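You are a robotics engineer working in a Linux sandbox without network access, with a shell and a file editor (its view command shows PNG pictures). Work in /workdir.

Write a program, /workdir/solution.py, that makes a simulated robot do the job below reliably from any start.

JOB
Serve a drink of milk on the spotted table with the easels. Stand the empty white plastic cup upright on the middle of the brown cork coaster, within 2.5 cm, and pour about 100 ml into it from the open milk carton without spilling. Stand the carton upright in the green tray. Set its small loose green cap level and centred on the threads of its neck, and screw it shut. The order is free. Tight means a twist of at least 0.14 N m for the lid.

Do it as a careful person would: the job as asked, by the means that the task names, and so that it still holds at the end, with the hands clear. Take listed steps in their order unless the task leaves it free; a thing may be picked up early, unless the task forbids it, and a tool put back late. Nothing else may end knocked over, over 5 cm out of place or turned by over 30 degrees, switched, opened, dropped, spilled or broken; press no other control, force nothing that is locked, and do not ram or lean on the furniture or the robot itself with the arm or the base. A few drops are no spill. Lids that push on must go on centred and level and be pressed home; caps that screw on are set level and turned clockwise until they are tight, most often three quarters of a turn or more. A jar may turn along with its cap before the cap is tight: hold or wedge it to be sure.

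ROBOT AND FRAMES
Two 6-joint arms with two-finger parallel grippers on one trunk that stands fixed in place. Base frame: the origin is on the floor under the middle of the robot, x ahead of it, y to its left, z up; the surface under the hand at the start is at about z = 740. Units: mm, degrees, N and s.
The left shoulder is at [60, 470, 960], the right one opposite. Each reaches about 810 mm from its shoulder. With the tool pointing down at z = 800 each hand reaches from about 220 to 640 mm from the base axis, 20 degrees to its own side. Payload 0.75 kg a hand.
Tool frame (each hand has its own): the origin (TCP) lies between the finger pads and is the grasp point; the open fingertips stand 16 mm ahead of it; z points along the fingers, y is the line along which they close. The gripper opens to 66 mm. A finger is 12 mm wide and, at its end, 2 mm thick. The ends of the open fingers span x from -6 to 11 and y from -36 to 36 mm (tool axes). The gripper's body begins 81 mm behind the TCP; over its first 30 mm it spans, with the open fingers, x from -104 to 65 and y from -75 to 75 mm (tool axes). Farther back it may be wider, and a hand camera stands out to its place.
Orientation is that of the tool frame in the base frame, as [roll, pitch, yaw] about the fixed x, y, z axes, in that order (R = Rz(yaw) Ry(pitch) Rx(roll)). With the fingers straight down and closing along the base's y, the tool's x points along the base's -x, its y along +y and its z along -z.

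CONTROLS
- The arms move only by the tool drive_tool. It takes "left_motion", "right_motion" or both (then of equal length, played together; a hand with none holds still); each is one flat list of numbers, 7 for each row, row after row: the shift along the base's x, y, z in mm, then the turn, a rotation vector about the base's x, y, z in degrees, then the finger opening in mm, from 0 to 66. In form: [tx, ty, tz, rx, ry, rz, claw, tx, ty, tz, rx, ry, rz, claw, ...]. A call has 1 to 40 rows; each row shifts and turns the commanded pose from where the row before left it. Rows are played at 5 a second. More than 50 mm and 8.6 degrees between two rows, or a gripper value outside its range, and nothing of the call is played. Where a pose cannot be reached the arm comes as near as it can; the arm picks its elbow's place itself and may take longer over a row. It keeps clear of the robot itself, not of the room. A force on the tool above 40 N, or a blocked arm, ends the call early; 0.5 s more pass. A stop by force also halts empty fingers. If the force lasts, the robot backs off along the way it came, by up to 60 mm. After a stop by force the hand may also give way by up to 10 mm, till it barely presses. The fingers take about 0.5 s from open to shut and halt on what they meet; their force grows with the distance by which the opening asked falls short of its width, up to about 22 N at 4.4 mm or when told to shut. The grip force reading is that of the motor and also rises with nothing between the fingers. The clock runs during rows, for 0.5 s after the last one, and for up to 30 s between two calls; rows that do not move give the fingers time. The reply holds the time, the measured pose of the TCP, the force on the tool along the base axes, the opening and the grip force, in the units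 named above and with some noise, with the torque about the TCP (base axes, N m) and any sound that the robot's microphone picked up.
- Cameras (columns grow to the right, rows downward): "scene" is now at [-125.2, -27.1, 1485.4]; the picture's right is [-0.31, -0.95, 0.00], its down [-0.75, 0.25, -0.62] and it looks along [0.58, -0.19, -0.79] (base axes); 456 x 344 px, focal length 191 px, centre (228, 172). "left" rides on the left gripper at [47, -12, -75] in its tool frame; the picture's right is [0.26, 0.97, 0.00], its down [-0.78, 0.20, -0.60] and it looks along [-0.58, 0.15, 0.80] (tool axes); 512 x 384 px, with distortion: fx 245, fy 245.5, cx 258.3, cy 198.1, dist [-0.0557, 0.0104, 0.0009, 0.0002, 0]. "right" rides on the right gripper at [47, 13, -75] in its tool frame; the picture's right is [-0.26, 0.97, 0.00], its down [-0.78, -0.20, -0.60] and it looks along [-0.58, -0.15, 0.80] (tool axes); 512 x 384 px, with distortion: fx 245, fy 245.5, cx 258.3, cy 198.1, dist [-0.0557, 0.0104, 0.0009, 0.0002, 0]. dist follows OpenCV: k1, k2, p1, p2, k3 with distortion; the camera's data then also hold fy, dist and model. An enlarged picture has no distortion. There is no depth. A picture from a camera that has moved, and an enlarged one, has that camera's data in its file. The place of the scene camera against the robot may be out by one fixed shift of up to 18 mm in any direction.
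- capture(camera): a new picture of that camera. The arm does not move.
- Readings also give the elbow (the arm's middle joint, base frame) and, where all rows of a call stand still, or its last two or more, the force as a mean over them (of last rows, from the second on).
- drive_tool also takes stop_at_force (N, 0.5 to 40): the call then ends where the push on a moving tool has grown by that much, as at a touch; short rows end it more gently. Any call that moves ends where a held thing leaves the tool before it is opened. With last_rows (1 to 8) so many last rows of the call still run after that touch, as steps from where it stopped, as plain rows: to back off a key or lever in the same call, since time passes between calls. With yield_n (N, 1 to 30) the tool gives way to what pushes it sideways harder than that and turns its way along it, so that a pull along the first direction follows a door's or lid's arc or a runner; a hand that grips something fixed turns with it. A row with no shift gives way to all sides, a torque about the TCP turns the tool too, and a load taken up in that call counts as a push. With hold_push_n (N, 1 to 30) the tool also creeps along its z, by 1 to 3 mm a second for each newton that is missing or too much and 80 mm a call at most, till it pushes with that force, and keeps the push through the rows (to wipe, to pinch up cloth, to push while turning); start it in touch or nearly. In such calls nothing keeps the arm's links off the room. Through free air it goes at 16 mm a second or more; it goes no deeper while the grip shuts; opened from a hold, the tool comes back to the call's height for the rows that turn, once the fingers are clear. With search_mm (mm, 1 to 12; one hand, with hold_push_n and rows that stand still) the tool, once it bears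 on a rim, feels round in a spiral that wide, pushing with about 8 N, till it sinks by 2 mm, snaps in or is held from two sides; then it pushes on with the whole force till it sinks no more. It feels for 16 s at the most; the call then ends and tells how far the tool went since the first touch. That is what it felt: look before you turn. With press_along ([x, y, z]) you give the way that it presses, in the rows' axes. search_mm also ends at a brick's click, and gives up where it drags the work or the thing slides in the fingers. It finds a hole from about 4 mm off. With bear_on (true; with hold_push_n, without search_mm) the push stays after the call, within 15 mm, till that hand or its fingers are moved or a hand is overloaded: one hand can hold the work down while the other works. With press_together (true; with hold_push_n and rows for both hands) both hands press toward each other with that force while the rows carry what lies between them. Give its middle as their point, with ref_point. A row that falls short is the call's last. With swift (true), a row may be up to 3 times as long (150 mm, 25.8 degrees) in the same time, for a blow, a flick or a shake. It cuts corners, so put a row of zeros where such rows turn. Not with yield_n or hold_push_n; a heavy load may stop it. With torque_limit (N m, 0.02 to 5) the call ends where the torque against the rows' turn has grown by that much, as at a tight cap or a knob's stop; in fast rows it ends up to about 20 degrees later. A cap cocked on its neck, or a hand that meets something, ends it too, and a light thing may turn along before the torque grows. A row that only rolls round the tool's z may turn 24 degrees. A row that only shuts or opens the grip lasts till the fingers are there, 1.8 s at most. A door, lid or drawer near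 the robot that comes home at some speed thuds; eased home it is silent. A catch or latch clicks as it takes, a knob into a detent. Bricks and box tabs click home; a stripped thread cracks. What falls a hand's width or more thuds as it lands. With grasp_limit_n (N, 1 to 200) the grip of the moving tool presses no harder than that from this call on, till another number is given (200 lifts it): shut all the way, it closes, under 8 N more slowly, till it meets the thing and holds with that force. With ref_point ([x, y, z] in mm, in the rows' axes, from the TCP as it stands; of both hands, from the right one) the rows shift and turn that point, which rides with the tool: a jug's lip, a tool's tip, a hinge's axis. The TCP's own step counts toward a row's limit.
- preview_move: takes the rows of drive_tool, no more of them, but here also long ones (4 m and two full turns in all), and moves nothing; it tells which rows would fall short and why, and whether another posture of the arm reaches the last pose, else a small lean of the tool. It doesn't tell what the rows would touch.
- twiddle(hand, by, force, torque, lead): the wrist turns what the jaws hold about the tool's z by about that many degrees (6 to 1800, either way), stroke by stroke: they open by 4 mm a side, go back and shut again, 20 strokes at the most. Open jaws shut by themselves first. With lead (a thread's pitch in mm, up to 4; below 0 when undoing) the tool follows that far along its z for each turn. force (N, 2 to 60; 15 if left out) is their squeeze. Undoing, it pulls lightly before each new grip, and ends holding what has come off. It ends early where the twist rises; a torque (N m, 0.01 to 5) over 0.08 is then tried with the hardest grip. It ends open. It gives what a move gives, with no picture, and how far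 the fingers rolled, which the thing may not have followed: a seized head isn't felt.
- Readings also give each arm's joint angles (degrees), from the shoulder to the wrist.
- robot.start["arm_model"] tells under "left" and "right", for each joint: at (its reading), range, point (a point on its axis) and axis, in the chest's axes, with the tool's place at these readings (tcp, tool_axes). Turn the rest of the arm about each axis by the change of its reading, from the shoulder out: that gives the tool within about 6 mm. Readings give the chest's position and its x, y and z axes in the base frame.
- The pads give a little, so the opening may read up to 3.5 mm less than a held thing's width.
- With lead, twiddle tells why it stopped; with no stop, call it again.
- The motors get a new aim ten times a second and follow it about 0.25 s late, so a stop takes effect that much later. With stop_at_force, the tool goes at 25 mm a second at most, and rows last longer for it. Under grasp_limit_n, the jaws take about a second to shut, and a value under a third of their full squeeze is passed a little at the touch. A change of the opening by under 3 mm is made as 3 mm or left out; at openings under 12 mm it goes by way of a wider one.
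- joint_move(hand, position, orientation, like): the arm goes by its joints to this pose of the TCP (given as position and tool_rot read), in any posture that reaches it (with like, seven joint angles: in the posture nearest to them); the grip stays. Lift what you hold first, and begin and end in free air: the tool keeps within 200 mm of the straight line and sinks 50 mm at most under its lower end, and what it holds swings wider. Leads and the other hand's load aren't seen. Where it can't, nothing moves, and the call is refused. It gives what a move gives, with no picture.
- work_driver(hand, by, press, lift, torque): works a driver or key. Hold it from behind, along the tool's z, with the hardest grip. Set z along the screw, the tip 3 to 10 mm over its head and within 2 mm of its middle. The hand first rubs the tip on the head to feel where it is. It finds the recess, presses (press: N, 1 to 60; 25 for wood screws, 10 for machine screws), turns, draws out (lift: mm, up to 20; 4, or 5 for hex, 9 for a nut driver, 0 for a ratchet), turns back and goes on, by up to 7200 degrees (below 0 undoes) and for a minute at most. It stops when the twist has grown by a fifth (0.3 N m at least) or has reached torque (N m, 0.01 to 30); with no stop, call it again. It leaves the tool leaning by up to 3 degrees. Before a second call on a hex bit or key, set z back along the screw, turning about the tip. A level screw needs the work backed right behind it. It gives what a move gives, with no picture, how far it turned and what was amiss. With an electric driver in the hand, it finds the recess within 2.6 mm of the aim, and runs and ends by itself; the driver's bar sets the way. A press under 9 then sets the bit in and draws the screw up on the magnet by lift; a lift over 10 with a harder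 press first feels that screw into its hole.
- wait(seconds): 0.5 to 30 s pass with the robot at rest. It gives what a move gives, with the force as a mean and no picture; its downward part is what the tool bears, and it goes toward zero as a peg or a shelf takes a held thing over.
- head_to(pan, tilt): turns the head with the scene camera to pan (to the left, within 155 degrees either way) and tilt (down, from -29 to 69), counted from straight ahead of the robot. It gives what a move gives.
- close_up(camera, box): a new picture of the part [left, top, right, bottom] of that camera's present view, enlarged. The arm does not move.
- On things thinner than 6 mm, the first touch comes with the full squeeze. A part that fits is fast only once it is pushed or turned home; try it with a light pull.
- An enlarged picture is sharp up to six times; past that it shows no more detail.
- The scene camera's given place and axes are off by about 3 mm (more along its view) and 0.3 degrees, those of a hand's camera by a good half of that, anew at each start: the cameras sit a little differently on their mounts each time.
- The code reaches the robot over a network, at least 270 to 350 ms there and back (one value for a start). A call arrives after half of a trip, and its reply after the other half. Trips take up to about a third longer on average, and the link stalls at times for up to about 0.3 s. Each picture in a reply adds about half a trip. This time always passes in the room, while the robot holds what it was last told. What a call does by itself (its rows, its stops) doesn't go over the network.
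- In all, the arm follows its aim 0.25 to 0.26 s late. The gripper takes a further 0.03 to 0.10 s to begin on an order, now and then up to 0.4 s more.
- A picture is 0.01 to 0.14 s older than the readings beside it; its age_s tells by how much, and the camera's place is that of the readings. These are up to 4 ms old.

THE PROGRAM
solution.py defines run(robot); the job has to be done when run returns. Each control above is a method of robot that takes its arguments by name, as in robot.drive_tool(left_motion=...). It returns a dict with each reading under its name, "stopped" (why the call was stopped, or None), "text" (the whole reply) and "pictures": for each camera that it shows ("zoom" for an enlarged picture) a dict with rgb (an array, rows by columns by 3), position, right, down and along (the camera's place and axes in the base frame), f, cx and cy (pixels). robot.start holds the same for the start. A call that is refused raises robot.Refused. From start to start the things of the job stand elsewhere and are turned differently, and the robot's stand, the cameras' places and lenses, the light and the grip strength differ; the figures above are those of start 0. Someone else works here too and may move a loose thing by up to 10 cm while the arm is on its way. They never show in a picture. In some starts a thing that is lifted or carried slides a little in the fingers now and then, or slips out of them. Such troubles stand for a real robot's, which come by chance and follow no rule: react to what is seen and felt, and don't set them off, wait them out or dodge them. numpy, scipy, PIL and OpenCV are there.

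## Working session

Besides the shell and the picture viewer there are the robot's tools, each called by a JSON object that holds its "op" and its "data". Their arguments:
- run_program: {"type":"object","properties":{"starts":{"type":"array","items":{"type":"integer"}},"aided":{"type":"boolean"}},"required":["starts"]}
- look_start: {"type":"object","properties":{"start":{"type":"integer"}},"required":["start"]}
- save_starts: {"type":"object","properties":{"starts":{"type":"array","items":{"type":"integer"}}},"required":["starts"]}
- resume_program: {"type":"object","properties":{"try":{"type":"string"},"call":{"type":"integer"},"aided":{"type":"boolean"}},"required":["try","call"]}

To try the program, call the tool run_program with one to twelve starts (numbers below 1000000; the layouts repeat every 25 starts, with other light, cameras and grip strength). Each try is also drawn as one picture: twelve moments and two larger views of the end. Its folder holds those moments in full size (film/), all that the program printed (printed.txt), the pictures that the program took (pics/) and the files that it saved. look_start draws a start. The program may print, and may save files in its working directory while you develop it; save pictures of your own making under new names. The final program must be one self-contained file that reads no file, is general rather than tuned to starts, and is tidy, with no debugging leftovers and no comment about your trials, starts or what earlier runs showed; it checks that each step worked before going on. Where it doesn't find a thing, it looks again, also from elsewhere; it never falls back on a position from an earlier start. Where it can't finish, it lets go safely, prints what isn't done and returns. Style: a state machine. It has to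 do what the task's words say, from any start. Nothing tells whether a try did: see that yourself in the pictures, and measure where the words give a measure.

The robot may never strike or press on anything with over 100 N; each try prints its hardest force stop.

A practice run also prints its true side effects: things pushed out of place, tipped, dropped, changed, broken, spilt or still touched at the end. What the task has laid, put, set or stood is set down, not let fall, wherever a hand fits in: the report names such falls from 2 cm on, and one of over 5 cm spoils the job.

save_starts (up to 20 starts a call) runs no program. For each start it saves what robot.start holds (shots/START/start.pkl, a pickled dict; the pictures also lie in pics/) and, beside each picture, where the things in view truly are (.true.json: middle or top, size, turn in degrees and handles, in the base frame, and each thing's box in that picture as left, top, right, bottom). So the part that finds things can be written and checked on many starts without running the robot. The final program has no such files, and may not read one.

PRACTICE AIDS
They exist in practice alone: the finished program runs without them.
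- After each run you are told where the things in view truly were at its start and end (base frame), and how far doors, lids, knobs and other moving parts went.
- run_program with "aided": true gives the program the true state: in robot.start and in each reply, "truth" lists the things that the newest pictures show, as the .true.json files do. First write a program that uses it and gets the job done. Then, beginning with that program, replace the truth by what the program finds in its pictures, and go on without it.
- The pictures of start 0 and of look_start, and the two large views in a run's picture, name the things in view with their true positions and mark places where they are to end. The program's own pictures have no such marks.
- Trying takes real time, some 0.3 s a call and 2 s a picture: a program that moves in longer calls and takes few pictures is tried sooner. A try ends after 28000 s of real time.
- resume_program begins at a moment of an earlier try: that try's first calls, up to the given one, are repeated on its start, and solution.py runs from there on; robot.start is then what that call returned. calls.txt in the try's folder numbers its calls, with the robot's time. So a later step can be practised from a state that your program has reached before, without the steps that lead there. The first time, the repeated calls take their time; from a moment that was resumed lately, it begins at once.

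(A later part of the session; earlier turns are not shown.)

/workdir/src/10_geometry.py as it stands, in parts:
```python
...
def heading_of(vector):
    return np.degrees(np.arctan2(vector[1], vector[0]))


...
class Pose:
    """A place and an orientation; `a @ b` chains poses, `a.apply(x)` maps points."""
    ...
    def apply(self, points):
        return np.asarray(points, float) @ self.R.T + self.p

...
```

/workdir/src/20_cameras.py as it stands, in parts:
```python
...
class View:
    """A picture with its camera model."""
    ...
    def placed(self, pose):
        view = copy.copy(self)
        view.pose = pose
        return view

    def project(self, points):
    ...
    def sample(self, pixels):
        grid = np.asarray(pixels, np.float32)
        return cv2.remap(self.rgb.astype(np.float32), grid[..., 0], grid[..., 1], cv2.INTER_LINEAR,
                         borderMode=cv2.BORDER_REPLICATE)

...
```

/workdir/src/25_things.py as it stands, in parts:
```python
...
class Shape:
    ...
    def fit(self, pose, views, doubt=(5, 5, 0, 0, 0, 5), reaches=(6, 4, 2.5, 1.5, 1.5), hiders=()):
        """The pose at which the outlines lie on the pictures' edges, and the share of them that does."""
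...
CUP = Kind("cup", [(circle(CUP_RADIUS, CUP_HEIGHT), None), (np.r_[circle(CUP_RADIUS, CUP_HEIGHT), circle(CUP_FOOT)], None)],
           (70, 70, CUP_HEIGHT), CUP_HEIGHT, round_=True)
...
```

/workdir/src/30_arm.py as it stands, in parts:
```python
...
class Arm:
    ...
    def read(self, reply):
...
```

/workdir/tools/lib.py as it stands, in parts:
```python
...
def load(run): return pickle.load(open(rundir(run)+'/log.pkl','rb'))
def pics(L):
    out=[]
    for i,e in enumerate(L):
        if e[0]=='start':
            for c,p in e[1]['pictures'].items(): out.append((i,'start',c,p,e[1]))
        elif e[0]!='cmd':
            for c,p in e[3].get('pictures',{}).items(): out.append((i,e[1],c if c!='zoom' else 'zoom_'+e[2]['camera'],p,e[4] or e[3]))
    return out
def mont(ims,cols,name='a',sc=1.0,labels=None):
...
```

```bash
cd /workdir && cat src/30_arm.py src/40_room.py
```

```text
# ---------------------------------------------------------------- arms

class Chain:
    """Kinematics of one arm: waist, shoulder, elbow, forearm roll, wrist pitch, wrist roll."""

    def __init__(self, model, chest):
        points = np.array(model["point"], float)
        self.shoulder = points[1] + chest
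        self.sense = np.sign(model["axis"][0][2])
        self.upper = length(points[3] - points[1])
        self.fore = length(points[5] - points[3])
        self.hand = length(model["tcp"] - points[5])
        upper = (points[3] - points[1]) @ about_z(self.sense * model["at"][0])
        self.crook = np.degrees(np.arctan2(upper[0], upper[2])) - model["at"][1]
        self.low, self.high = np.delete(np.array(model["range"], float), 2, 0).T

    def frames(self, q):
        """Elbow, wrist and tool pose."""
        waist = about_z(self.sense * q[0])
        elbow = self.shoulder + self.upper * waist @ about_y(q[1] + self.crook)[:, 2]
        fore = waist @ about_y(q[1] + q[2])
        wrist = elbow + self.fore * fore[:, 2]
        R = fore @ about_z(self.sense * q[3]) @ about_y(q[4]) @ about_z(self.sense * q[5])
        return elbow, wrist, Pose(wrist + self.hand * R[:, 2], R)

    def tool(self, q):
        return self.frames(q)[2]

    def postures(self, pose):
        """The elbow-up joint angles for a tool pose, with the wrist either way round."""
        wrist = pose.p - self.hand * pose.R[:, 2] - self.shoulder
        span = length(wrist)
        if not abs(self.upper - self.fore) < span < self.upper + self.fore:
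            return []
        lean = np.degrees(np.arctan2(length(wrist[:2]), wrist[2]))
        upper = lean - np.degrees(np.arccos((self.upper ** 2 + span ** 2 - self.fore ** 2) / (2 * self.upper * span)))
        fore = lean + np.degrees(np.arccos((self.fore ** 2 + span ** 2 - self.upper ** 2) / (2 * self.fore * span)))
        waist = heading_of(wrist)
        M = (about_z(waist) @ about_y(fore)).T @ pose.R
        pitch = np.degrees(np.arccos(np.clip(M[2, 2], -1, 1)))
        roll, spin = heading_of(M[:, 2]), heading_of((-M[2, 0], M[2, 1]))
        arm = [self.sense * waist, upper - self.crook, fore - upper + self.crook]
        return [np.array(arm + [wrap(self.sense * (roll + flip)), sign * pitch, wrap(self.sense * (spin + flip))])
                for flip, sign in ((0, 1), (180, -1))]

    def solve(self, pose, near):
        options = [near + wrap(q - near) for q in self.postures(pose)]
        return min(options, key=lambda q: np.abs(q - near).sum()) if options else None


class Arm:
    """One arm, moved in true table coordinates.

    `error` holds what the readings lack (six joint offsets and a shift of the base), and is
    filtered from the cloth as the hand's camera sees it. `slack` and `play` describe how far
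    each soft joint trails its command, so that commands can lead by as much.
    """

    MARGIN = np.array([5.0, 5.0, 30.0, 5.0, 5.0, 5.0])
    FINGER = np.array([[3, 2, 11, 5], [2, 5, 0, 9], [0, 9, -18, 15], [-12, 14, -42, 17], [12, 14, -42, 17]], float)
    BODY = np.array([[x, y, -88, 22] for x in (-10, 10) for y in (-57, -28, 0, 28, 57)]
                    + [[52, -10, -84, 15], [52, 10, -84, 15], [35, 0, -98, 16], [-48, 0, -122, 18], [-72, 0, -116, 26],
                       [-91, 0, -112, 26], [0, 0, -128, 40], [0, 0, -165, 42], [0, 0, -200, 45]], float)

    def __init__(self, robot, side):
        self.robot, self.side = robot, side
        self.chain = Chain(robot.start["arm_model"][side], np.array(robot.start["chest position"], float))
        self.error = np.zeros(9)
        self.spread = np.diag(np.array([1.1, 0.5, 0.6, 2.2, 1.6, 2.5, 15.0, 15.0, 3.0]) ** 2)
        self.play = np.array([0.12, 0.95, 0.42, 0.12, 0.2, 0.15])
        self.slack, self.lead = np.zeros(6), np.zeros(6)
        self.read(robot.start)
        self.command = self.read_pose
        view = View(robot.start["pictures"][side])
        self.mount = self.given_mount = self.read_pose.inverse() @ view.pose
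        fingers, share = FINGERS.fit(Pose(), [view.placed(self.mount)], (3, 3, 3, 0, 0, 0), (5, 3, 2, 1, 1))
        if share > 0.4:
            self.mount = self.mount.shifted(-fingers.p)
        self.sighted_at = None
        self.claw = 66.0

    def read(self, reply):
        side = self.side
        self.read_pose = Pose(reply[side + "_position"],
                              Rotation.from_euler("xyz", reply[side + "_tool_rot"], degrees=True).as_matrix())
        coarse = np.delete(np.array(reply[side + "_joint angles"], float), 2)
        fine = self.chain.solve(self.read_pose, coarse)
        self.read_q = coarse if fine is None else np.clip(fine, coarse - 0.06, coarse + 0.06)
        self.opening = reply[side + "_opening"]
        self.force = np.array(reply.get(side + "_mean force", reply[side + "_ft_force"]), float)

    @property
    def q(self):
        return self.read_q + self.error[:6]

    @property
    def pose(self):
        return self.tool(self.q)

    def tool(self, q):
        return self.chain.tool(q).shifted(self.error[6:])

    def sag(self, q):
        """By how much the command has to lead each joint against the arm's weight."""
        elbow, _, tool = self.chain.frames(q)
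        outward = about_z(self.chain.sense * q[0])[:, 0]
        return self.slack + [0, -0.0028 * (tool.p - self.chain.shoulder) @ outward, -0.0012 * (tool.p - elbow) @ outward, 0, 0, 0]

    def balls(self, q, opening):
        """The arm as balls (x, y, z, radius): the fingers' come first."""
        elbow, wrist, tool = self.chain.frames(q)
        hand = np.r_[self.FINGER + (0, opening / 2, 0, 0), (self.FINGER + (0, opening / 2, 0, 0)) * (1, -1, 1, 1), self.BODY]
        parts = np.linspace(0, 0.85, 6)[:, None]
        links = np.r_[elbow + parts * (wrist - elbow), elbow + parts[1:4] * (self.chain.shoulder - elbow)]
        return np.c_[np.r_[tool.apply(hand[:, :3]), links] + self.error[6:], np.r_[hand[:, 3], [40.0] * len(links)]]

    def allows(self, q):
        low, high = self.chain.low + self.MARGIN, self.chain.high - 5.0
        return q is not None and bool(np.all((q > low) & (q < high)))

    def postures(self, pose):
        return [q for q in self.chain.postures(pose.shifted(-self.error[6:])) if self.allows(q)]

    def line(self, q, *poses, step=12.0):
        """Joint path from q along straight lines through the poses; None if the arm can't follow."""
        path = [q]
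        for goal in poses:
            start = self.tool(path[-1])
            gap = start.gap(goal)
            count = int(max(length(gap[:3]) / step, length(gap[3:]) / (step / 3))) + 1
            for part in np.arange(1, count + 1) / count:
                q = self.chain.solve(start.towards(goal, part).shifted(-self.error[6:]), path[-1])
                if not self.allows(q) or np.abs(q - path[-1]).max() > 1.6 * step or abs(q[4]) < 10:
                    return None
                path.append(q)
        return path

    # ---- sight

    def view(self, picture):
        """A hand picture, placed by the corrected readings."""
        view = View(picture)
        fresh = self.chain.solve(view.pose @ self.given_mount.inverse(), self.read_q)
        if fresh is not None and np.abs(fresh - self.read_q).max() < 1.0:
            self.read_q = fresh
        return view.placed(self.pose @ self.mount)

    def sight(self, picture, cloth):
        """Corrects the readings by the cloth in a picture of the hand's camera; tells whether it could."""
        located = cloth.locate([self.view(picture)], *((6.0, 50.0) if self.sighted_at is None else (1.5, 14.0)))
        return located is not None and self.correct(*located)

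    def correct(self, camera, spread):
        """Takes in the camera's true pose, unless it is far from what the readings allow."""
        known = self.spread
        if self.sighted_at is not None:
            moved = min(1.0, 0.15 + np.abs(self.read_q - self.sighted_at).max() / 25)
            known = known + np.diag((moved * np.array([0.2, 0.15, 0.15, 0.1, 0.15, 0.1, 0.8, 0.8, 0.8])) ** 2)
        before, H = self.error, np.zeros((6, 9))
        for _ in range(3):
            seen = self.pose @ self.mount
            H[:3, 6:] = np.eye(3)
            for i in range(6):
                H[:, i] = seen.gap(self.tool(self.q + 0.1 * np.eye(6)[i]) @ self.mount) / 0.1
            weight = np.linalg.inv(H @ known @ H.T + spread + np.diag([0.03] * 3 + [0.003] * 3))
            miss = seen.gap(camera) + H @ (self.error - before)
            self.error = before + known @ H.T @ weight @ miss
        if miss @ weight @ miss > 60:
            self.error = before
            return False
        self.spread = known - known @ H.T @ weight @ H @ known
        self.sighted_at = self.read_q
        return True

    # ---- motion

    def drive(self, joints, claws=None, rest=1, sharp=6.0, free=True, **options):
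        """Plays one row for each set of true joint angles. Returns why it was stopped, or None.

        In free air, what the joints fall short by is learned; in touch, it is not.
        """
        rows, last, lead, command = [], self.q, self.lead, self.command
        claws = [self.claw] * len(joints) if claws is None else claws
        for q, claw in zip(joints, claws):
            lead = np.clip(lead + sharp * (q - last), -self.play, self.play)
            pose = self.chain.tool(q - self.error[:6] + self.sag(q) + lead)
            rows.append([*command.gap(pose), claw])
            last, command = q, pose
        rows += [[0.0] * 6 + [claws[-1]]] * rest
        reply = self.robot.drive_tool(**{self.side + "_motion": [float(x) for row in rows for x in row]}, **options)
        self.read(reply)
        self.claw = claws[-1]
        if reply["stopped"]:
            self.rebase()
        else:
            self.command, self.lead = command, lead
            if free:
                self.slack = np.clip(self.slack + last - self.q, -1.5, 1.5)
        return reply["stopped"]

    def jump(self, q):
        """Goes by the joints to a posture in free air; the robot's aim is then known exactly."""
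        self.lead, self.slack = np.zeros(6), np.zeros(6)
        aim = q - self.error[:6] + self.sag(q)
        self.command = self.chain.tool(aim)
        reply = self.robot.joint_move(hand=self.side, position=self.command.p.tolist(), like=np.insert(aim, 2, 0.0).tolist(),
                                      orientation=Rotation.from_matrix(self.command.R).as_euler("xyz", degrees=True).tolist())
        self.read(reply)
        if reply["stopped"]:
            self.rebase()
        return reply["stopped"]

    def rebase(self):
        """After a stop the robot's own aim is unknown; it is taken to lie in the middle of the play."""
        self.lead = np.zeros(6)
        self.command = self.chain.tool(self.read_q + self.sag(self.q))

    def follow(self, path, speed=1.0, **options):
        """Follows a joint path, starting and ending gently. Speed 1 is about 150 mm/s."""
        path = np.array([self.q, *path[1:]])
        poses = [self.tool(q) for q in path]
        gaps = np.array([a.gap(b) for a, b in zip(poses, poses[1:])])
        cost = np.max([length(gaps[:, :3]) / 30, length(gaps[:, 3:]) / 6, np.abs(np.diff(path, axis=0)).max(1) / 9], 0)
        along = np.r_[0, np.cumsum(cost / speed + 1e-6)]
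        legs = np.linspace(0, along[-1], int(along[-1] / 30) + 2)
        for start, end in zip(legs, legs[1:]):
            count = int(end - start + min(5, 3 * np.sqrt(end - start))) + 1
            pace = np.minimum(np.minimum(np.arange(count), np.arange(count)[::-1]) + 1, 5)
            times = start + (end - start) * np.cumsum(pace) / pace.sum()
            stopped = self.drive(np.transpose([np.interp(times, along, joint) for joint in path.T]), **options)
            if stopped:
                return stopped
        return None

    def settle(self, goal, within=0.8, tries=6):
        """Nudges the joints through their friction until the tool stands at the goal."""
        for _ in range(tries):
            gap = self.pose.gap(goal)
            q = self.chain.solve(goal.shifted(-self.error[6:]), self.q)
            if q is None or length(gap[:3]) < within and length(gap[3:]) < 0.6 * within:
                break
            want = np.where(np.abs(q - self.q) > 0.06, q - self.q, 0.0)
            start, reverses = self.q, want * self.lead < 0
            if self.drive([start + want], sharp=1e3):
                break
            short = (start + want - self.q) * np.sign(want)
            stuck = (want != 0) & (np.abs(self.q - start) < 0.04)
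            change = np.where(reverses, np.clip(short / 2, -0.3, 0.3), 0) + np.where(stuck, 0.1 * self.play, 0)
            change = np.clip(self.play + change, 0.05, 1.6) - self.play
            self.play = self.play + change
            self.lead = self.lead + change * np.sign(want)
            self.slack = self.slack - change * np.sign(want) + np.where(stuck, 0.2 * self.play * np.sign(want), 0)
        return length(self.pose.p - goal.p)

    def relax(self):
        """Takes the command back to where the tool stands, so that it presses on nothing."""
        self.lead = np.zeros(6)
        return self.drive([self.q], free=False)

    def lower(self, distance, beyond=9.0):
        """Goes down until the hand or its load bears on something; tells how far that was, or None."""
        start = self.pose
        for depth in distance + beyond * np.arange(1, 4):
            path = self.line(self.q, start.shifted(-depth * UP), step=6.0)
            if path is None:
                return None
            stopped = self.follow(path, 0.25, free=False, rest=2)
            sunk = start.p[2] - self.pose.p[2]
            if stopped or depth - sunk > 0.5 * beyond:
                self.relax()
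                return sunk
        return None

    def grip(self, opening, rest=2, **options):
        reply = self.robot.drive_tool(**{self.side + "_motion": [0.0] * 6 + [float(opening)] + ([0.0] * 6 + [float(opening)]) * rest}, **options)
        self.read(reply)
        self.claw = opening
        if reply["stopped"]:
            self.rebase()
        return self.opening



# ---------------------------------------------------------------- the room

class Room:
    """What the arms must keep clear of, as boxes with rounded upright edges."""

    def __init__(self, base):
        self.boxes = {"table": (Pose((600, 0, TABLE - 200)), (900, 2000, 200), 0),
                      "platform": (Pose(base + (-125, 0, 635)), (302, 700, 200), 0)}

    def put(self, kind, pose):
        self.boxes[kind.name] = (pose @ Pose((0, 0, kind.half[2])), kind.half, kind.half[0] * kind.round)
        if kind is CARTON:
            self.boxes["neck"] = (pose @ Pose((0, 0, CARTON_TOP)), (12, 12, NECK_TOP - CARTON_TOP), 12)

    def take(self, kind):
        for name in (kind.name, "neck" * (kind is CARTON)):
            self.boxes.pop(name, None)

    def put_easel(self, number, front, low, high):
        """A ledge with the frame behind it, and a board that leans back from it."""
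        middle, half = (low + high) / 2, (high - low) / 2
        lean = about_y(34)
        self.boxes[f"frame {number}"] = (Pose((front + 170, middle, TABLE + 25)), (168, half, 30), 0)
        self.boxes[f"board {number}"] = (Pose((front + 25, middle, TABLE + 25) + lean @ (20, 0, 220), lean), (45, half, 220), 0)

    def distances(self, balls, names):
        """How far each ball is from each of the named boxes."""
        poses, halves, rounds = zip(*(self.boxes[name] for name in names))
        rounds = np.array(rounds, float)[:, None]
        local = np.einsum("bnj,bji->bni", balls[:, :3] - np.array([pose.p for pose in poses])[:, None],
                          np.array([pose.R for pose in poses]))
        out = np.abs(local) - np.array(halves, float)[:, None]
        flat = out[..., :2] + rounds[..., None]
        out = np.stack([length(np.maximum(flat, 0)) + np.minimum(flat.max(-1), 0) - rounds, out[..., 2]], -1)
        return length(np.maximum(out, 0)) + np.minimum(out.max(-1), 0) - balls[:, 3]

    def gaps(self, arm, path, opening=66.0, load=None, near=(), other=None):
        """Least distance at each posture of a path; the fingers and the load may come `near` the named boxes."""
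        names = list(self.boxes)
        balls = np.array([arm.balls(q, opening) for q in path])
        exempt = np.arange(balls.shape[1]) < 2 * len(arm.FINGER)
        if load is not None:
            carried = np.array([np.c_[arm.tool(q).apply(load), np.zeros(len(load))] for q in path])
            balls, exempt = np.concatenate([balls, carried], 1), np.r_[exempt, [True] * len(load)]
        gaps = self.distances(balls.reshape(-1, 4), names).reshape(len(names), len(path), -1)
        least = np.where((np.isin(names, near)[:, None] & exempt)[:, None], np.inf, gaps).min((0, 2))
        if other is not None:
            theirs, ours = other.balls(other.q, other.claw), balls[:, :, None]
            least = np.minimum(least, (length(ours[..., :3] - theirs[:, :3]) - ours[..., 3] - theirs[:, 3]).min((1, 2)) - 10)
        return least

    def clearance(self, arm, path, *args, **options):
        return -np.inf if path is None else self.gaps(arm, path, *args, **options).min()

    def route(self, arm, goal, other, margin=30.0):
        """Postures, joined by straight joint moves, that take an empty hand to the goal posture; or None.

        Two trees grow from the ends towards random postures and each other. Near the ends, less room is asked.
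        """
        ends = np.array([arm.q, goal])
        room_at_ends = self.gaps(arm, ends, arm.claw, other=other) - 2
        tools = np.array([arm.tool(q).p for q in ends])

        def reach(start, end):
            """The part of a straight move that is free."""
            path = np.linspace(start, end, int(np.abs(end - start).max() / 2.5) + 2)
            away = length(np.array([arm.tool(q).p for q in path])[:, None] - tools)
            need = np.minimum(margin, (room_at_ends + 0.12 * away).min(1))
            blocked = np.r_[False, self.gaps(arm, path[1:], arm.claw, other=other) < need[1:], True]
            return path[np.argmax(blocked) - 1], not blocked[:-1].any()

        def grow(tree, target):
            branch = min(tree, key=lambda branch: length((branch[-1] - target) * (3, 3, 2, 1, 1, 0.5)))
            end, arrived = reach(branch[-1], target)
            tree.append(branch + [end])
            return arrived

        random = np.random.default_rng(0)
        low = np.maximum(ends.min(0) - (20, 40, 40, 20, 20, 20), arm.chain.low + arm.MARGIN)
        high = np.minimum(ends.max(0) + (20, 5, 10, 20, 20, 20), arm.chain.high - 5)
        trees = [[[q]] for q in ends]
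        for attempt in range(500):
            ours, theirs = trees[attempt % 2], trees[1 - attempt % 2]
            if attempt:
                grow(ours, ours[0][0] + random.uniform(0.2, 1) * (random.uniform(low, high) - ours[0][0]))
            if grow(theirs, ours[-1][-1]):
                break
        else:
            return None
        stops, route = trees[0][-1] + trees[1][-1][-2::-1], []
        while len(stops) > 1:
            stops = stops[next((i for i in range(len(stops) - 1, 1, -1) if reach(stops[0], stops[i])[1]), 1):]
            route.append(stops[0])
        return route


def surface(kind):
    """Points that stand for a carried thing."""
    half_x, half_y, half_z = kind.half
    if kind.round:
        return np.r_[circle(half_x, 2 * half_z, 12), circle(0.7 * half_x, 0, 8)]
    ring = np.r_[rectangle(half_x, half_y), rectangle(half_x / 3, half_y), [[half_x, 0, 0], [-half_x, 0, 0]]]
    return np.concatenate([ring + z * UP for z in np.linspace(0, 2 * half_z, 8)])
```

```bash
cd /workdir && cat exp/dev.py exp/x.py exp/e6.py tools/b.sh tools/r.sh tools/lib.py tools/t3.py
```

```text
import pickle as _pickle, time as _time
np.set_printoptions(precision=1,suppress=True,linewidth=220)
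class Logged:
    def __init__(s,robot):
        s._r=robot; s.start=robot.start; s.Refused=robot.Refused; s.log=[('start',robot.start)]; s.last=robot.start; s.n=0; s.tag=''; s.truth={}
        s._truth(robot.start)
    def _truth(s,r):
        for t in r.get('truth',[]): s.truth[t['name']]=t
    def __getattr__(s,name):
        def call(**k):
            r=getattr(s._r,name)(**k); s.n+=1; s._truth(r)
            if 'left_position' in r: s.last=r
            s.log.append((name,s.tag,k,r,None if 'left_position' in r else {a:b for a,b in s.last.items() if a!='pictures'}))
            if r.get('stopped'): print('   STOP',s.n,r['stopped'])
            for key in r:
                if 'sound' in key or 'heard' in key: print('   SOUND',s.n,key,r[key])
            return r
        return call
    def save(s): _pickle.dump(s.log,open('log.pkl','wb'))
def run(robot):
    robot=Logged(robot)
    try: main(robot)
    finally: robot.save()
import io as _io, base64 as _b64, zlib as _z
RESUME=None
def checkpoint(robot,name,obj):
    G={id(v):k for k,v in globals().items() if isinstance(v,(type,Shape))}
    class P(_pickle.Pickler):
        def persistent_id(s,o): return 'ROBOT' if o is robot else G.get(id(o))
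    P(open(f'cp_{robot.n}_{name}.pkl','wb')).dump((robot.n,obj)); print('checkpoint',robot.n,name)
def restore(robot):
    class U(_pickle.Unpickler):
        def persistent_load(s,k): return robot if k=='ROBOT' else globals()[k]
    robot.n,obj=U(_io.BytesIO(_z.decompress(_b64.b64decode(RESUME)))).load(); return obj
NAMES=dict(carton='long life milk carton',cup='plastic cup',coaster='cork coaster back',tray='finished work tray',cap='lid')
class X:
    def __init__(s,robot):
        s.r=robot; s.L,s.R=Arm(robot,'left'),Arm(robot,'right'); s.cloth=Cloth(); s.at={}
        s.cloth.locate([View(robot.start['pictures']['scene'])],1.0,14)
        for a in (s.L,s.R): print('first',a.sight(robot.start['pictures'][a.side],s.cloth),a.error)
        for a,p in ((s.L,(230,400,1080)),(s.R,(250,-560,1080))): a.jump(a.chain.solve(aimed(p,0,90),a.q))
        robot.head_to(pan=0,tilt=50); s.scene=View(robot.capture(camera='scene')['pictures']['scene'])
        robot.tag='survey'; tiles=[s.zoom((430,y,740),250) for y in (260,-260)]
        pose,_=s.cloth.locate(tiles,1.,17); s.scene=s.scene.placed(pose); robot.log.append(('cmd','scene',None,(pose.p,pose.R)))
        tiles=[t.placed(pose) for t in tiles]; hiders=[]
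        for k in (CARTON,CUP,TRAY,COASTER,CAP):
            o=k.search(tiles,hiders); s.at[k.name]=o[0]; s.refit(k,hiders)
            if k is CARTON: hiders=[k.corners(o[0],1)]
        s.room=Room(s.R.error[6:]*[1,1,0])
        for k in (CARTON,TRAY): s.room.put(k,s.at[k.name])
        for i,e in enumerate(find_easels(tiles,hiders)): s.room.put_easel(i,*e)
    def zoom(s,p,r): return View(s.r.close_up(camera='scene',box=s.scene.box(np.array(p,float),r))['pictures']['zoom']).placed(s.scene.pose)
    def refit(s,k,hiders=(),**kw):
        s.r.tag=k.name; p,sh=k.fit(s.at[k.name],[s.zoom(s.at[k.name].apply([0,0,k.level]),length(k.half[:2]))],hiders=hiders,**kw); s.at[k.name]=p
        t=s.r.truth.get(NAMES[k.name]); print('see',k.name,p.p,round(p.yaw,1),round(p.tilt,1),round(sh,2),'true',t and (t['centre'],t['yaw'],t['tilt']))
        return p
    def go(s,a,*poses,within=1.0,speed=1,**o):
        path=a.line(a.q,*poses)
        if path is None: print('NO PATH'); raise SystemExit
        st=a.follow(path,speed,**o); g0=a.pose.gap(poses[-1]); n=s.r.n
        if not st: a.settle(poses[-1],within)
        print(s.r.n,'go',g0[:3],s.r.n-n,a.pose.gap(poses[-1]),'F',a.force,'open',a.opening,'slack',a.slack)
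    def sight(s,a):
        s.r.tag='cal'; p=a.pose; pic=s.r.capture(camera=a.side)['pictures'][a.side]; ok=a.sight(pic,s.cloth); print('   sight',ok,p.gap(a.pose)); v=a.view(pic)
        s.r.log.append(('cmd','sight',a.side,(a.pose.p,a.pose.R,v.pose.p,v.pose.R))); return v
    def shot(s,p,r=150,tag='shot'):
        s.r.tag=tag; v=s.zoom(p,r); t=s.r.truth[NAMES['carton']]; print('   carton',{k:v for k,v in t.items() if k not in('name','size')}); return v
    def hop(s,a,pose):
        qs=a.postures(pose); a.jump(min(qs,key=lambda q:np.abs(q-a.q).sum()))
    def travel(s,a,goal):
        stops=s.room.route(a,goal,s.L if a is s.R else s.R); print('route',len(stops))
        for q in stops:
            if q[4]*a.q[4]<0 or min(abs(q[4]),abs(a.q[4]))<15: a.jump(q)
            else: a.follow(np.linspace(a.q,q,20),1.3)
def stage(x,yawt=75,off=(0,15)):
    R=x.R; c=x.at['carton']; yaw=wrap(c.yaw-60,180)+60
    g=aimed(c.apply([0,0,165])-15*about_z(yaw)[:,0],yaw,70,True); up=g.shifted([0,0,75])
    x.hop(R,up); x.go(R,up); x.sight(R); x.go(R,up,within=1); x.go(R,g,speed=.4,within=1.5)
    R.grip(0); x.go(R,g.shifted([0,0,40]),speed=.4,within=3); held=g.inverse()@c
    t=x.at['tray']; dest=standing(t.p[0]+off[0],t.p[1]+off[1],744,c.yaw+(yawt-yaw))
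    x.go(R,dest.shifted([0,0,40])@held.inverse(),speed=.6,within=5)
    x.shot(dest.apply([0,0,150])); x.sight(R); print('lowered',R.lower(40),R.force)
    R.grip(66); x.go(R,R.pose.shifted([0,0,70]),speed=.5,within=9); x.go(R,R.pose.shifted([-60,-330,30]),within=20)
    x.at['carton']=dest; x.room.put(CARTON,x.refit(CARTON))
def cupmove(x):
    R=x.R; robot=x.r
    robot.tag='survey'; v=x.zoom((480,-180,780),180); x.at['cup']=CUP.search([v])[0]; c=x.refit(CUP)
    b=standing(*c.p,0); g=b@Pose((0,33.2,71),turn([-8.4,0,0])@aimed((0,0,0),0,80,True).R)
    x.hop(R,g.shifted([0,0,170])); R.grip(32); x.go(R,g.ahead(-60),within=3); x.sight(R); x.go(R,g.ahead(-60),g,speed=.4)
    print('grip',R.grip(0,grasp_limit_n=8),robot.last['right_grip_force']); x.sight(R); held=R.pose.inverse()@b
    x.go(R,g.shifted([0,0,25]),speed=.4,within=3); x.sight(R); print(robot.truth['plastic cup'])
    dest=standing(*x.at['coaster'].p[:2],744,0)
    x.go(R,dest.shifted([0,0,20])@held.inverse(),speed=.7,within=2); x.sight(R); print(robot.truth['plastic cup'])
    print('lowered',R.lower(20,6),R.force); R.grip(28,grasp_limit_n=200); x.go(R,R.pose.ahead(-70),speed=.5,within=9); R.grip(66)
    x.go(R,R.pose.shifted([30,-100,100]),within=20); x.at['cup']=dest; x.room.put(CUP,dest)

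def spout(cup,h,tilt,sign,back=8,margin=9):
    t=np.radians(max(tilt,1)); back=back+max(0,60-tilt)*1.15
    drop=max(12*np.cos(t)+21*np.sin(t)+max(0,35-back+21*np.cos(t)-12*np.sin(t))/np.tan(t)+margin,203*np.cos(t)+21*np.sin(t)+np.interp(tilt,[40,75],[48,15])-87)
    Rz=about_z(h); R=Rz@turn([-sign*tilt,0,0]); lip=cup.p+[0,0,83+drop]-sign*back*Rz[:,1]
    return Pose(lip-R@[0,sign*9.25,NECK_TOP],R)
def planside(x,show=6):
    R=x.R; room=x.room; c0=x.at['carton']; cup=x.at['cup']; out=[]; t0=_time.time()
    for yaw in (c0.yaw,c0.yaw+180):
      c=standing(*c0.p,yaw)
      for pitch,flip in ((5,False),(15,False),(17,True)):
        held=aimed((-7,0,97),0,pitch,flip); g=c@held; pre=g.shifted(c.R@[-62,0,15])
        for q in R.postures(pre):
            room.put(CARTON,c); p=R.line(q,g); cl=room.clearance(R,p,near=('carton',))
            if cl<5: continue
            room.take(CARTON); load=held.local(surface(CARTON)); p=R.line(p[-1],g.shifted([0,0,48]))
            if p is None: continue
            for h in range(-60,150,15):
              for sign in (1,-1):
                p1=R.line(p[-1],spout(cup,h,0,sign)@held,step=24)
                c1=room.clearance(R,p1,61,load)
                if c1<8: continue
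                p2=R.line(p1[-1],*[spout(cup,h,t,sign)@held for t in (20,40,60,70,80,90,103)],step=24); c2=room.clearance(R,p2,61,load)
                if c2>4: out.append((round(min(abs(np.array(p1+p2)[:,4]))),round(cl),round(c1),round(c2),round(wrap(yaw)),pitch,flip,h,sign,q))
    room.put(CARTON,c0); print('planned',len(out),_time.time()-t0)
    return out
def main(robot):
    x=X(robot); L,R=x.L,x.R
    stage(x,90,(-20,10)); cupmove(x); x.room.put(CUP,x.refit(CUP)); cup=x.at['cup']
    opts=planside(x)
    for o in opts: print(o)
    o=max(opts,key=lambda o:o[0]+100*(not o[6])+50*(o[8]>0)-abs(o[7]-60)*.5); print('chosen',o); yaw,pitch,flip,h,sign,q=o[4:]
    c=standing(*x.at['carton'].p,yaw); held=aimed((-7,0,97),0,pitch,flip); g=c@held; pre=g.shifted(c.R@[-62,0,15])
    x.travel(R,q); x.go(R,pre); v=x.sight(R)
    BOX=Shape((np.r_[rectangle(44.7,29.5,5),rectangle(44.7,29.5,CARTON_TOP)],None))
    p,sh=BOX.fit(c,[v],(4,4,2,0,0,1)); print('box',c.inverse().R@c.gap(p)[:3],c.gap(p)[5],sh); c=p
    g=c@held; pre=g.shifted(c.R@[-62,0,15]); x.go(R,pre,within=.8); x.go(R,g.shifted(c.R@[-40,0,8]),speed=.3,within=.8); x.sight(R); x.go(R,g,speed=.3,within=9); x.shot(c.apply([0,0,120]))
    print('grip',R.grip(0),robot.last['right_grip_force']); x.shot(c.apply([0,0,120])); inv=c.inverse()@R.pose; held=inv.inverse()
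    x.go(R,R.pose.shifted([0,0,48]),speed=.4,within=3); x.shot(c.apply([0,0,160])); x.sight(R)
    s=lambda t:spout(cup,h,t,sign)
    x.go(R,s(0)@inv,speed=.6,within=5); x.shot(s(0).apply([0,0,100]))
    checkpoint(robot,'upright',(x,cup,h,sign,inv))
    x.go(R,*[s(t)@inv for t in (20,40,60,70,80,88)],speed=.4,within=2); checkpoint(robot,'tilted',(x,cup,h,sign,inv))
    pour(robot,x,cup,h,sign,inv)
def pour(robot,x,cup,h,sign,inv):
    R=x.R; s=lambda t:spout(cup,h,t,sign); held=inv.inverse()
    def snap():
        robot.tag='pour'; x.zoom(cup.apply([0,0,70]),60); c=R.pose@held; robot.log.append(('cmd','pour',robot.last['t'],(c.p,c.R,cup.p)))
    snap()
    for t in (91,92,93,94,95,96,97,98,100,102):
        R.drive([R.chain.solve((s(t)@inv).shifted(-R.error[6:]),R.q)],rest=1); snap(); print(robot.n,robot.last['t'],t,round((R.pose@held).tilt,1),robot.truth[NAMES['carton']]['tilt'])
        if t>93:
            for w in (1.5,3): robot.wait(seconds=w); snap()
    x.go(R,*[s(t)@inv for t in (90,80)],speed=.5,within=9); snap()
    x.go(R,*[s(t)@inv for t in (70,60,40,20,0)],speed=.5,within=9); snap()
    checkpoint(robot,'poured',(x,cup,h,sign,inv))
#!/bin/bash
cd /workdir; cat src/[0-8]*.py exp/dev.py "$@" > solution.py
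python -c "
import runpy; d=runpy.run_path('solution.py'); assert 'run' in d and 'main' in d; print('built')"
python -m pyflakes solution.py 2>/dev/null | grep undefined
#!/bin/bash
# r.sh checkpoint.pkl files... : build with embedded checkpoint
cp=$1; shift; /workdir/tools/b.sh "$@"
python -c "
import zlib,base64; print('RESUME=',base64.b64encode(zlib.compress(open('$cp','rb').read())))" >> /workdir/solution.py
import glob,pickle,sys,time,json
for _f in sorted(glob.glob('/workdir/src/[0-8]*.py')): exec(compile(open(_f).read(),_f,'exec'))
np.set_printoptions(precision=2,suppress=True,linewidth=200)
def rundir(run): return sorted(glob.glob(f'/workdir/runs/{run}*'))[0]
def load(run): return pickle.load(open(rundir(run)+'/log.pkl','rb'))
def pics(L):
    out=[]
    for i,e in enumerate(L):
        if e[0]=='start':
            for c,p in e[1]['pictures'].items(): out.append((i,'start',c,p,e[1]))
        elif e[0]!='cmd':
            for c,p in e[3].get('pictures',{}).items(): out.append((i,e[1],c if c!='zoom' else 'zoom_'+e[2]['camera'],p,e[4] or e[3]))
    return out
def mont(ims,cols,name='a',sc=1.0,labels=None):
    ims=[cv2.resize(np.clip(i,0,255).astype('u1')[...,::-1] if i.ndim==3 else cv2.cvtColor(np.clip(i,0,255).astype('u1'),cv2.COLOR_GRAY2BGR),None,fx=sc,fy=sc,interpolation=cv2.INTER_AREA if sc<1 else cv2.INTER_CUBIC) for i in ims]
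    h=max(i.shape[0] for i in ims);w=max(i.shape[1] for i in ims); rows=(len(ims)+cols-1)//cols
    M=np.zeros((rows*h,cols*w,3),np.uint8)
    for k,i in enumerate(ims):
        i=i.copy()
        if labels: cv2.putText(i,str(labels[k]),(3,14),0,0.5,(0,0,255),1)
        M[k//cols*h:k//cols*h+i.shape[0],k%cols*w:k%cols*w+i.shape[1]]=i
    cv2.imwrite(f'/workdir/view/{name}.png',M)
exec(open('/workdir/tools/lib.py').read())
L=load(sys.argv[1])
P=pics(L)
sel=[p for p in P if p[1] in sys.argv[4:]]
mont([p[3]['rgb'] for p in sel],int(sys.argv[2]),'a',float(sys.argv[3]),[f'{p[0]} {p[1]} {p[2]}' for p in sel])
```

```bash
cd /workdir && python tools/t3.py 015 5 0.8 pour && tail -30 runs/015_start0/printed.txt | cut -c1-200
```

```text
   sight False [-0.2  0.5  0.8  0.   0.  -0. ]
box [ 0.7 -2.3  2.2] 0.3272637027079882 0.601010101010101
67 go [-0.3 -0.7 -0.6] 4 [-0.3 -0.   0.1  0.1  0.4 -0.1] F [-7.9 -8.7  6.9] open 65.9 slack [-0.1 -0.1  0.3 -0.1 -0.3  0.2]
72 go [ 0.3  1.1 -0.9] 4 [ 0.3 -0.   0.3  0.2 -0.2 -0.2] F [-6.7 -5.3  6.2] open 65.9 slack [ 0.1  0.4  0.2  0.5 -0.4 -0.2]
   sight False [ 0.4  1.1  1.1  0.1  0.  -0.1]
74 go [-0.7  0.9  3.4] 0 [-0.7  0.9  3.4  0.  -0.6  0.3] F [ -8.1 -11.    8.1] open 65.9 slack [ 0.1 -0.1  0.2  0.2 -0.1 -0.4]
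   carton {'centre': [322.0, 52.0, 845.0], 'yaw': 90.0, 'tilt': 0, 'foot_top_z': [744.0, 947.0]}
grip 60.3 21.9
   carton {'centre': [322.0, 52.0, 845.0], 'yaw': 90.0, 'tilt': 0, 'foot_top_z': [744.0, 947.0]}
79 go [ 3.9  0.4 11.6] 1 [-1.3  0.5 -2.4 -0.1  0.2  0.3] F [  3.3   5.7 -17.2] open 60.5 slack [-0.1 -0.7  0.   0.5 -0.6  0.1]
   carton {'centre': [324.0, 51.0, 896.0], 'yaw': 89.0, 'tilt': 1, 'foot_top_z': [794.0, 998.0]}
   sight False [-0.   1.3  1.3  0.1 -0.  -0. ]
82 go [-0.6 -0.2 -2.2] 0 [-0.6 -0.2 -2.2 -0.1  0.1  0.2] F [  8.6   3.1 -16.7] open 60.5 slack [-0.1 -0.3 -0.   0.3 -0.6 -0.1]
   carton {'centre': [336.0, -231.0, 888.0], 'yaw': 89.0, 'tilt': 1, 'foot_top_z': [786.0, 990.0]}
checkpoint 83 upright
87 go [-0.5  0.3 -3.1] 2 [ 0.8  0.1  0.6  0.3 -0.4 -0.2] F [ -1.2   0.5 -17.3] open 60.5 slack [-0.  -0.4 -0.2  0.3 -0.6 -0.3]
checkpoint 87 tilted
90 159.9 91 91.4 91
92 161.6 92 92.2 92
94 163.2 93 92.9 93
96 164.9 94 94.2 94
102 173.8 95 94.6 95
108 182.6 96 96.8 97
114 191.5 97 97.0 97
120 200.2 98 97.9 98
126 209.0 100 99.9 100
132 217.7 102 102.1 102
137 go [-0.6 -1.1  0.8] 0 [-0.6 -1.1  0.8  0.5 -0.8 -0.1] F [-6.5 -2.5  3. ] open 60.5 slack [-0.1 -0.3 -0.1  0.1 -0.9 -0.3]
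139 go [ 2.7 -0.4 -1.4] 0 [ 2.7 -0.4 -1.4 -0.5 -0.5 -0.5] F [ 4.8  0.7 -2.7] open 60.5 slack [-0.2 -0.3 -0.3  0.4 -0.4 -0.6]
checkpoint 140 poured
```

View /workdir/view/a.png

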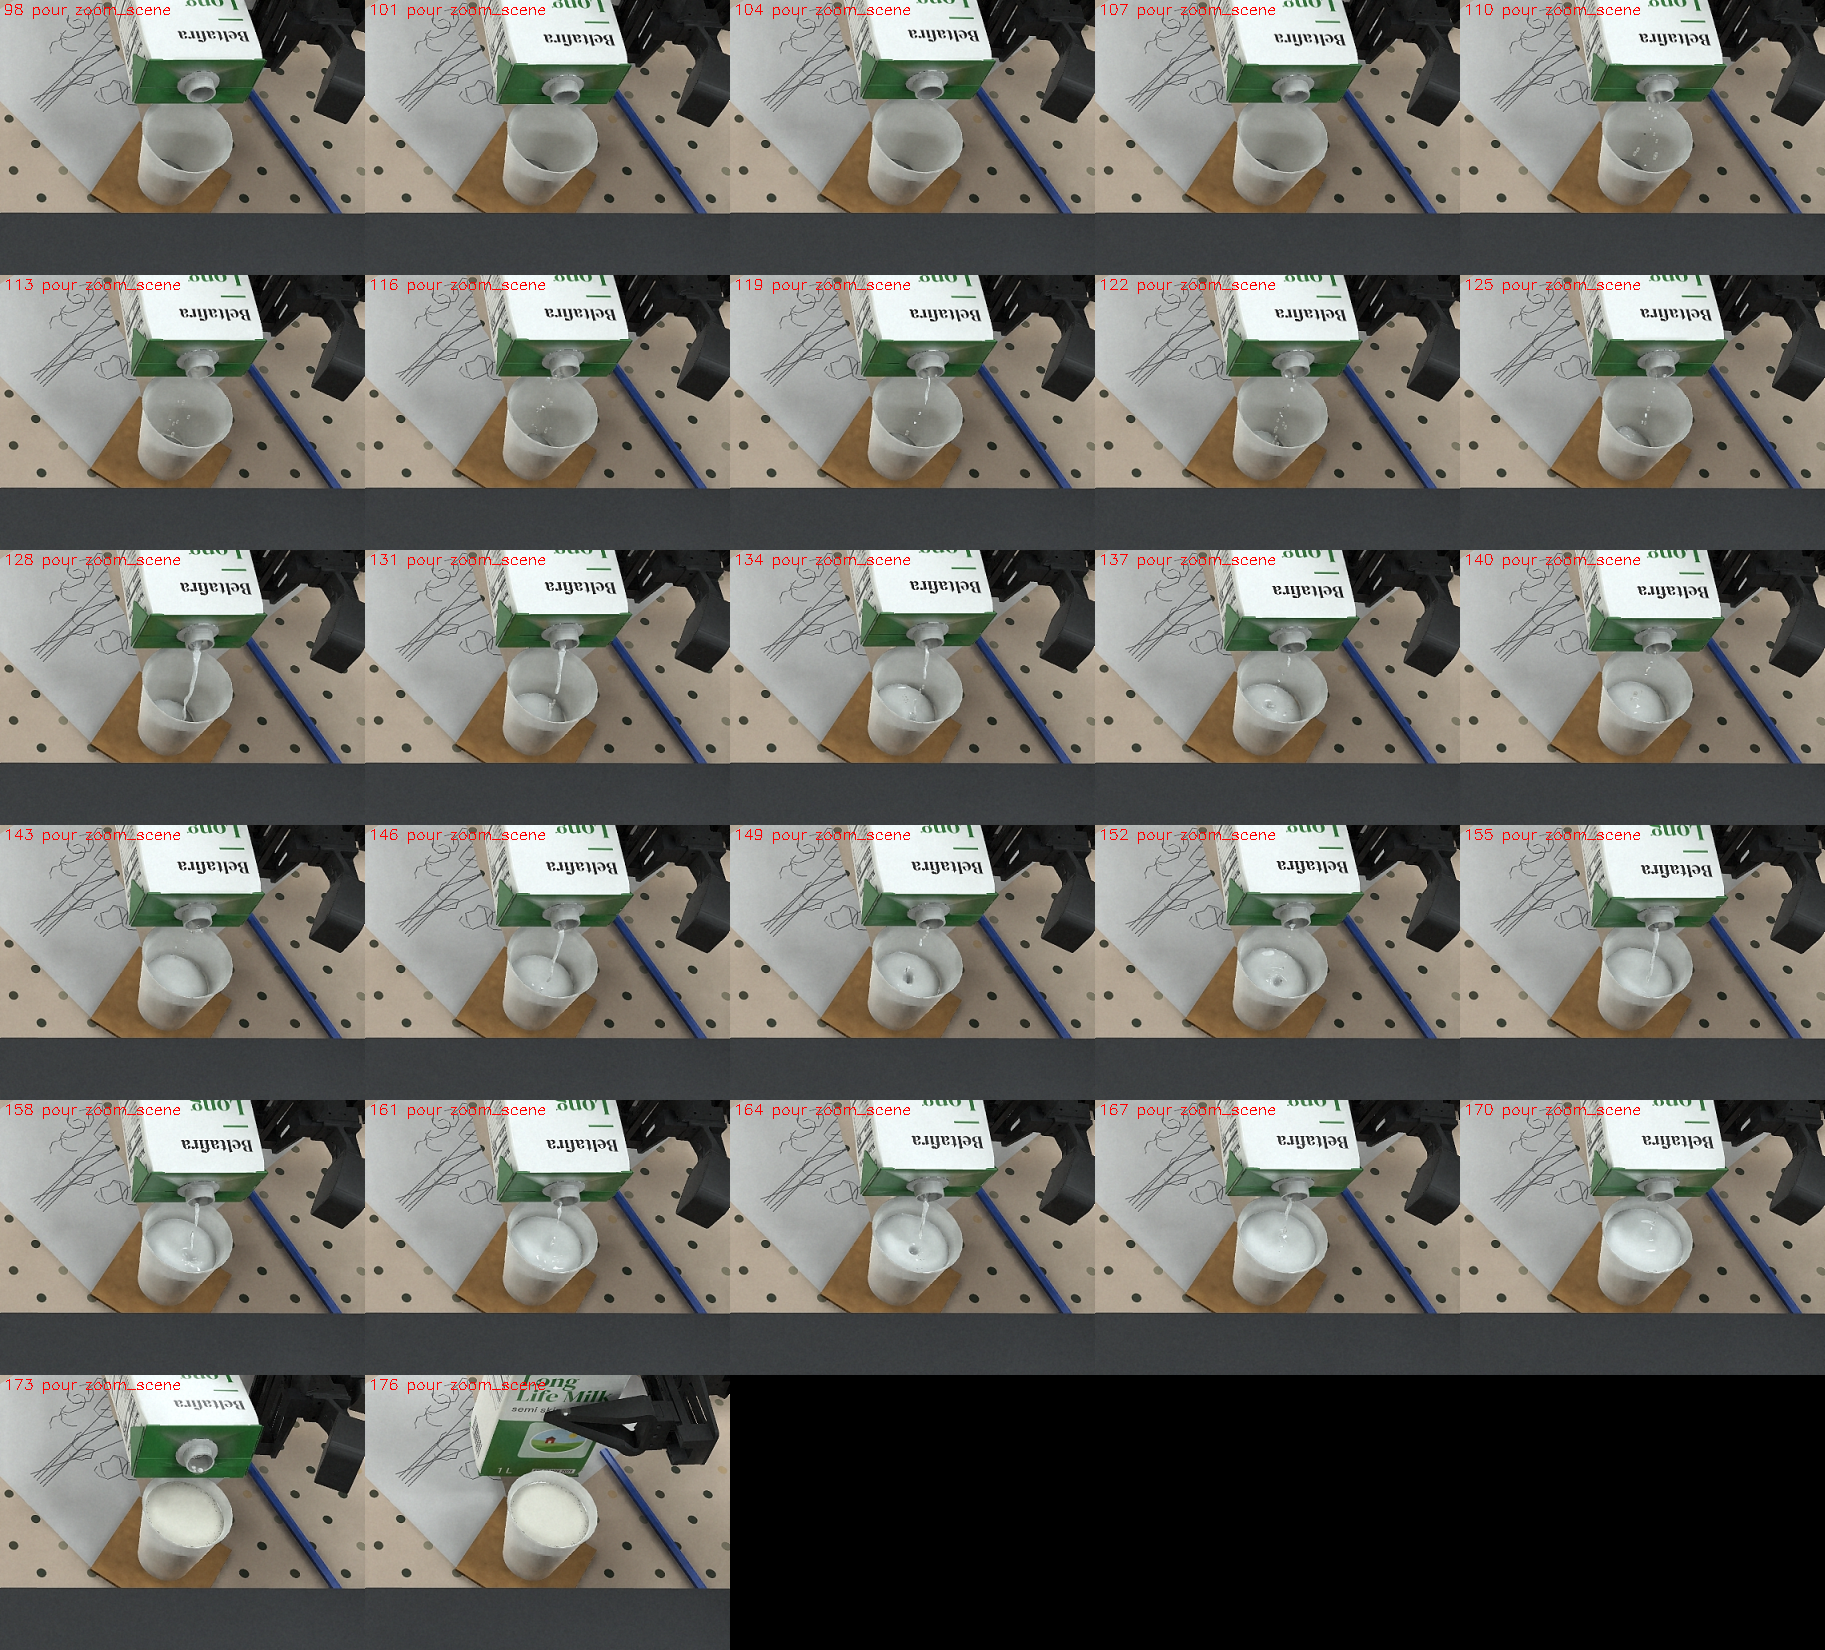

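```bash
cd /workdir && cat > tools/p1.py <<'E'
exec(open('/workdir/tools/lib.py').read())
L=load(sys.argv[1])
scene=[Pose(*e[3]) for e in L if e[0]=='cmd' and e[1]=='scene'][0]
P=[p for p in pics(L) if p[1]=='pour']; C=[e for e in L if e[0]=='cmd' and e[1]=='pour']
cup=Pose(C[0][3][2])
v=View(P[0][3]).placed(scene)
cup,sh=CUP.fit(cup,[v],(3,3,2,0,0,0)); print(cup.p,sh)
far=heading_of(cup.p-scene.p)
z=np.arange(83,0,-.5); ang=np.radians(far+np.linspace(-100,100,100))
r=22+ (34.0-22)*z/83
pts=cup.apply(np.stack([r[:,None]*np.cos(ang),r[:,None]*np.sin(ang),z[:,None]+0*ang],-1))
ims=[];lab=[]
for p,c in zip(P,C):
    v=View(p[3]).placed(scene); ims.append((v.sample(v.project(pts))-60)*1.6); lab.append('%.0f %.1f'%(c[2],Pose(*c[3][:2]).tilt))
mont(ims,9,'a',2,lab)
mont([P[i][3]['rgb'][90:280,140:320] for i in (0,12,15,18,20,22,24,26)],4,'b',2.5)
E
python tools/p1.py 015
```

```text
[ 254.67 -228.84  744.83] 0.8692307692307693
```

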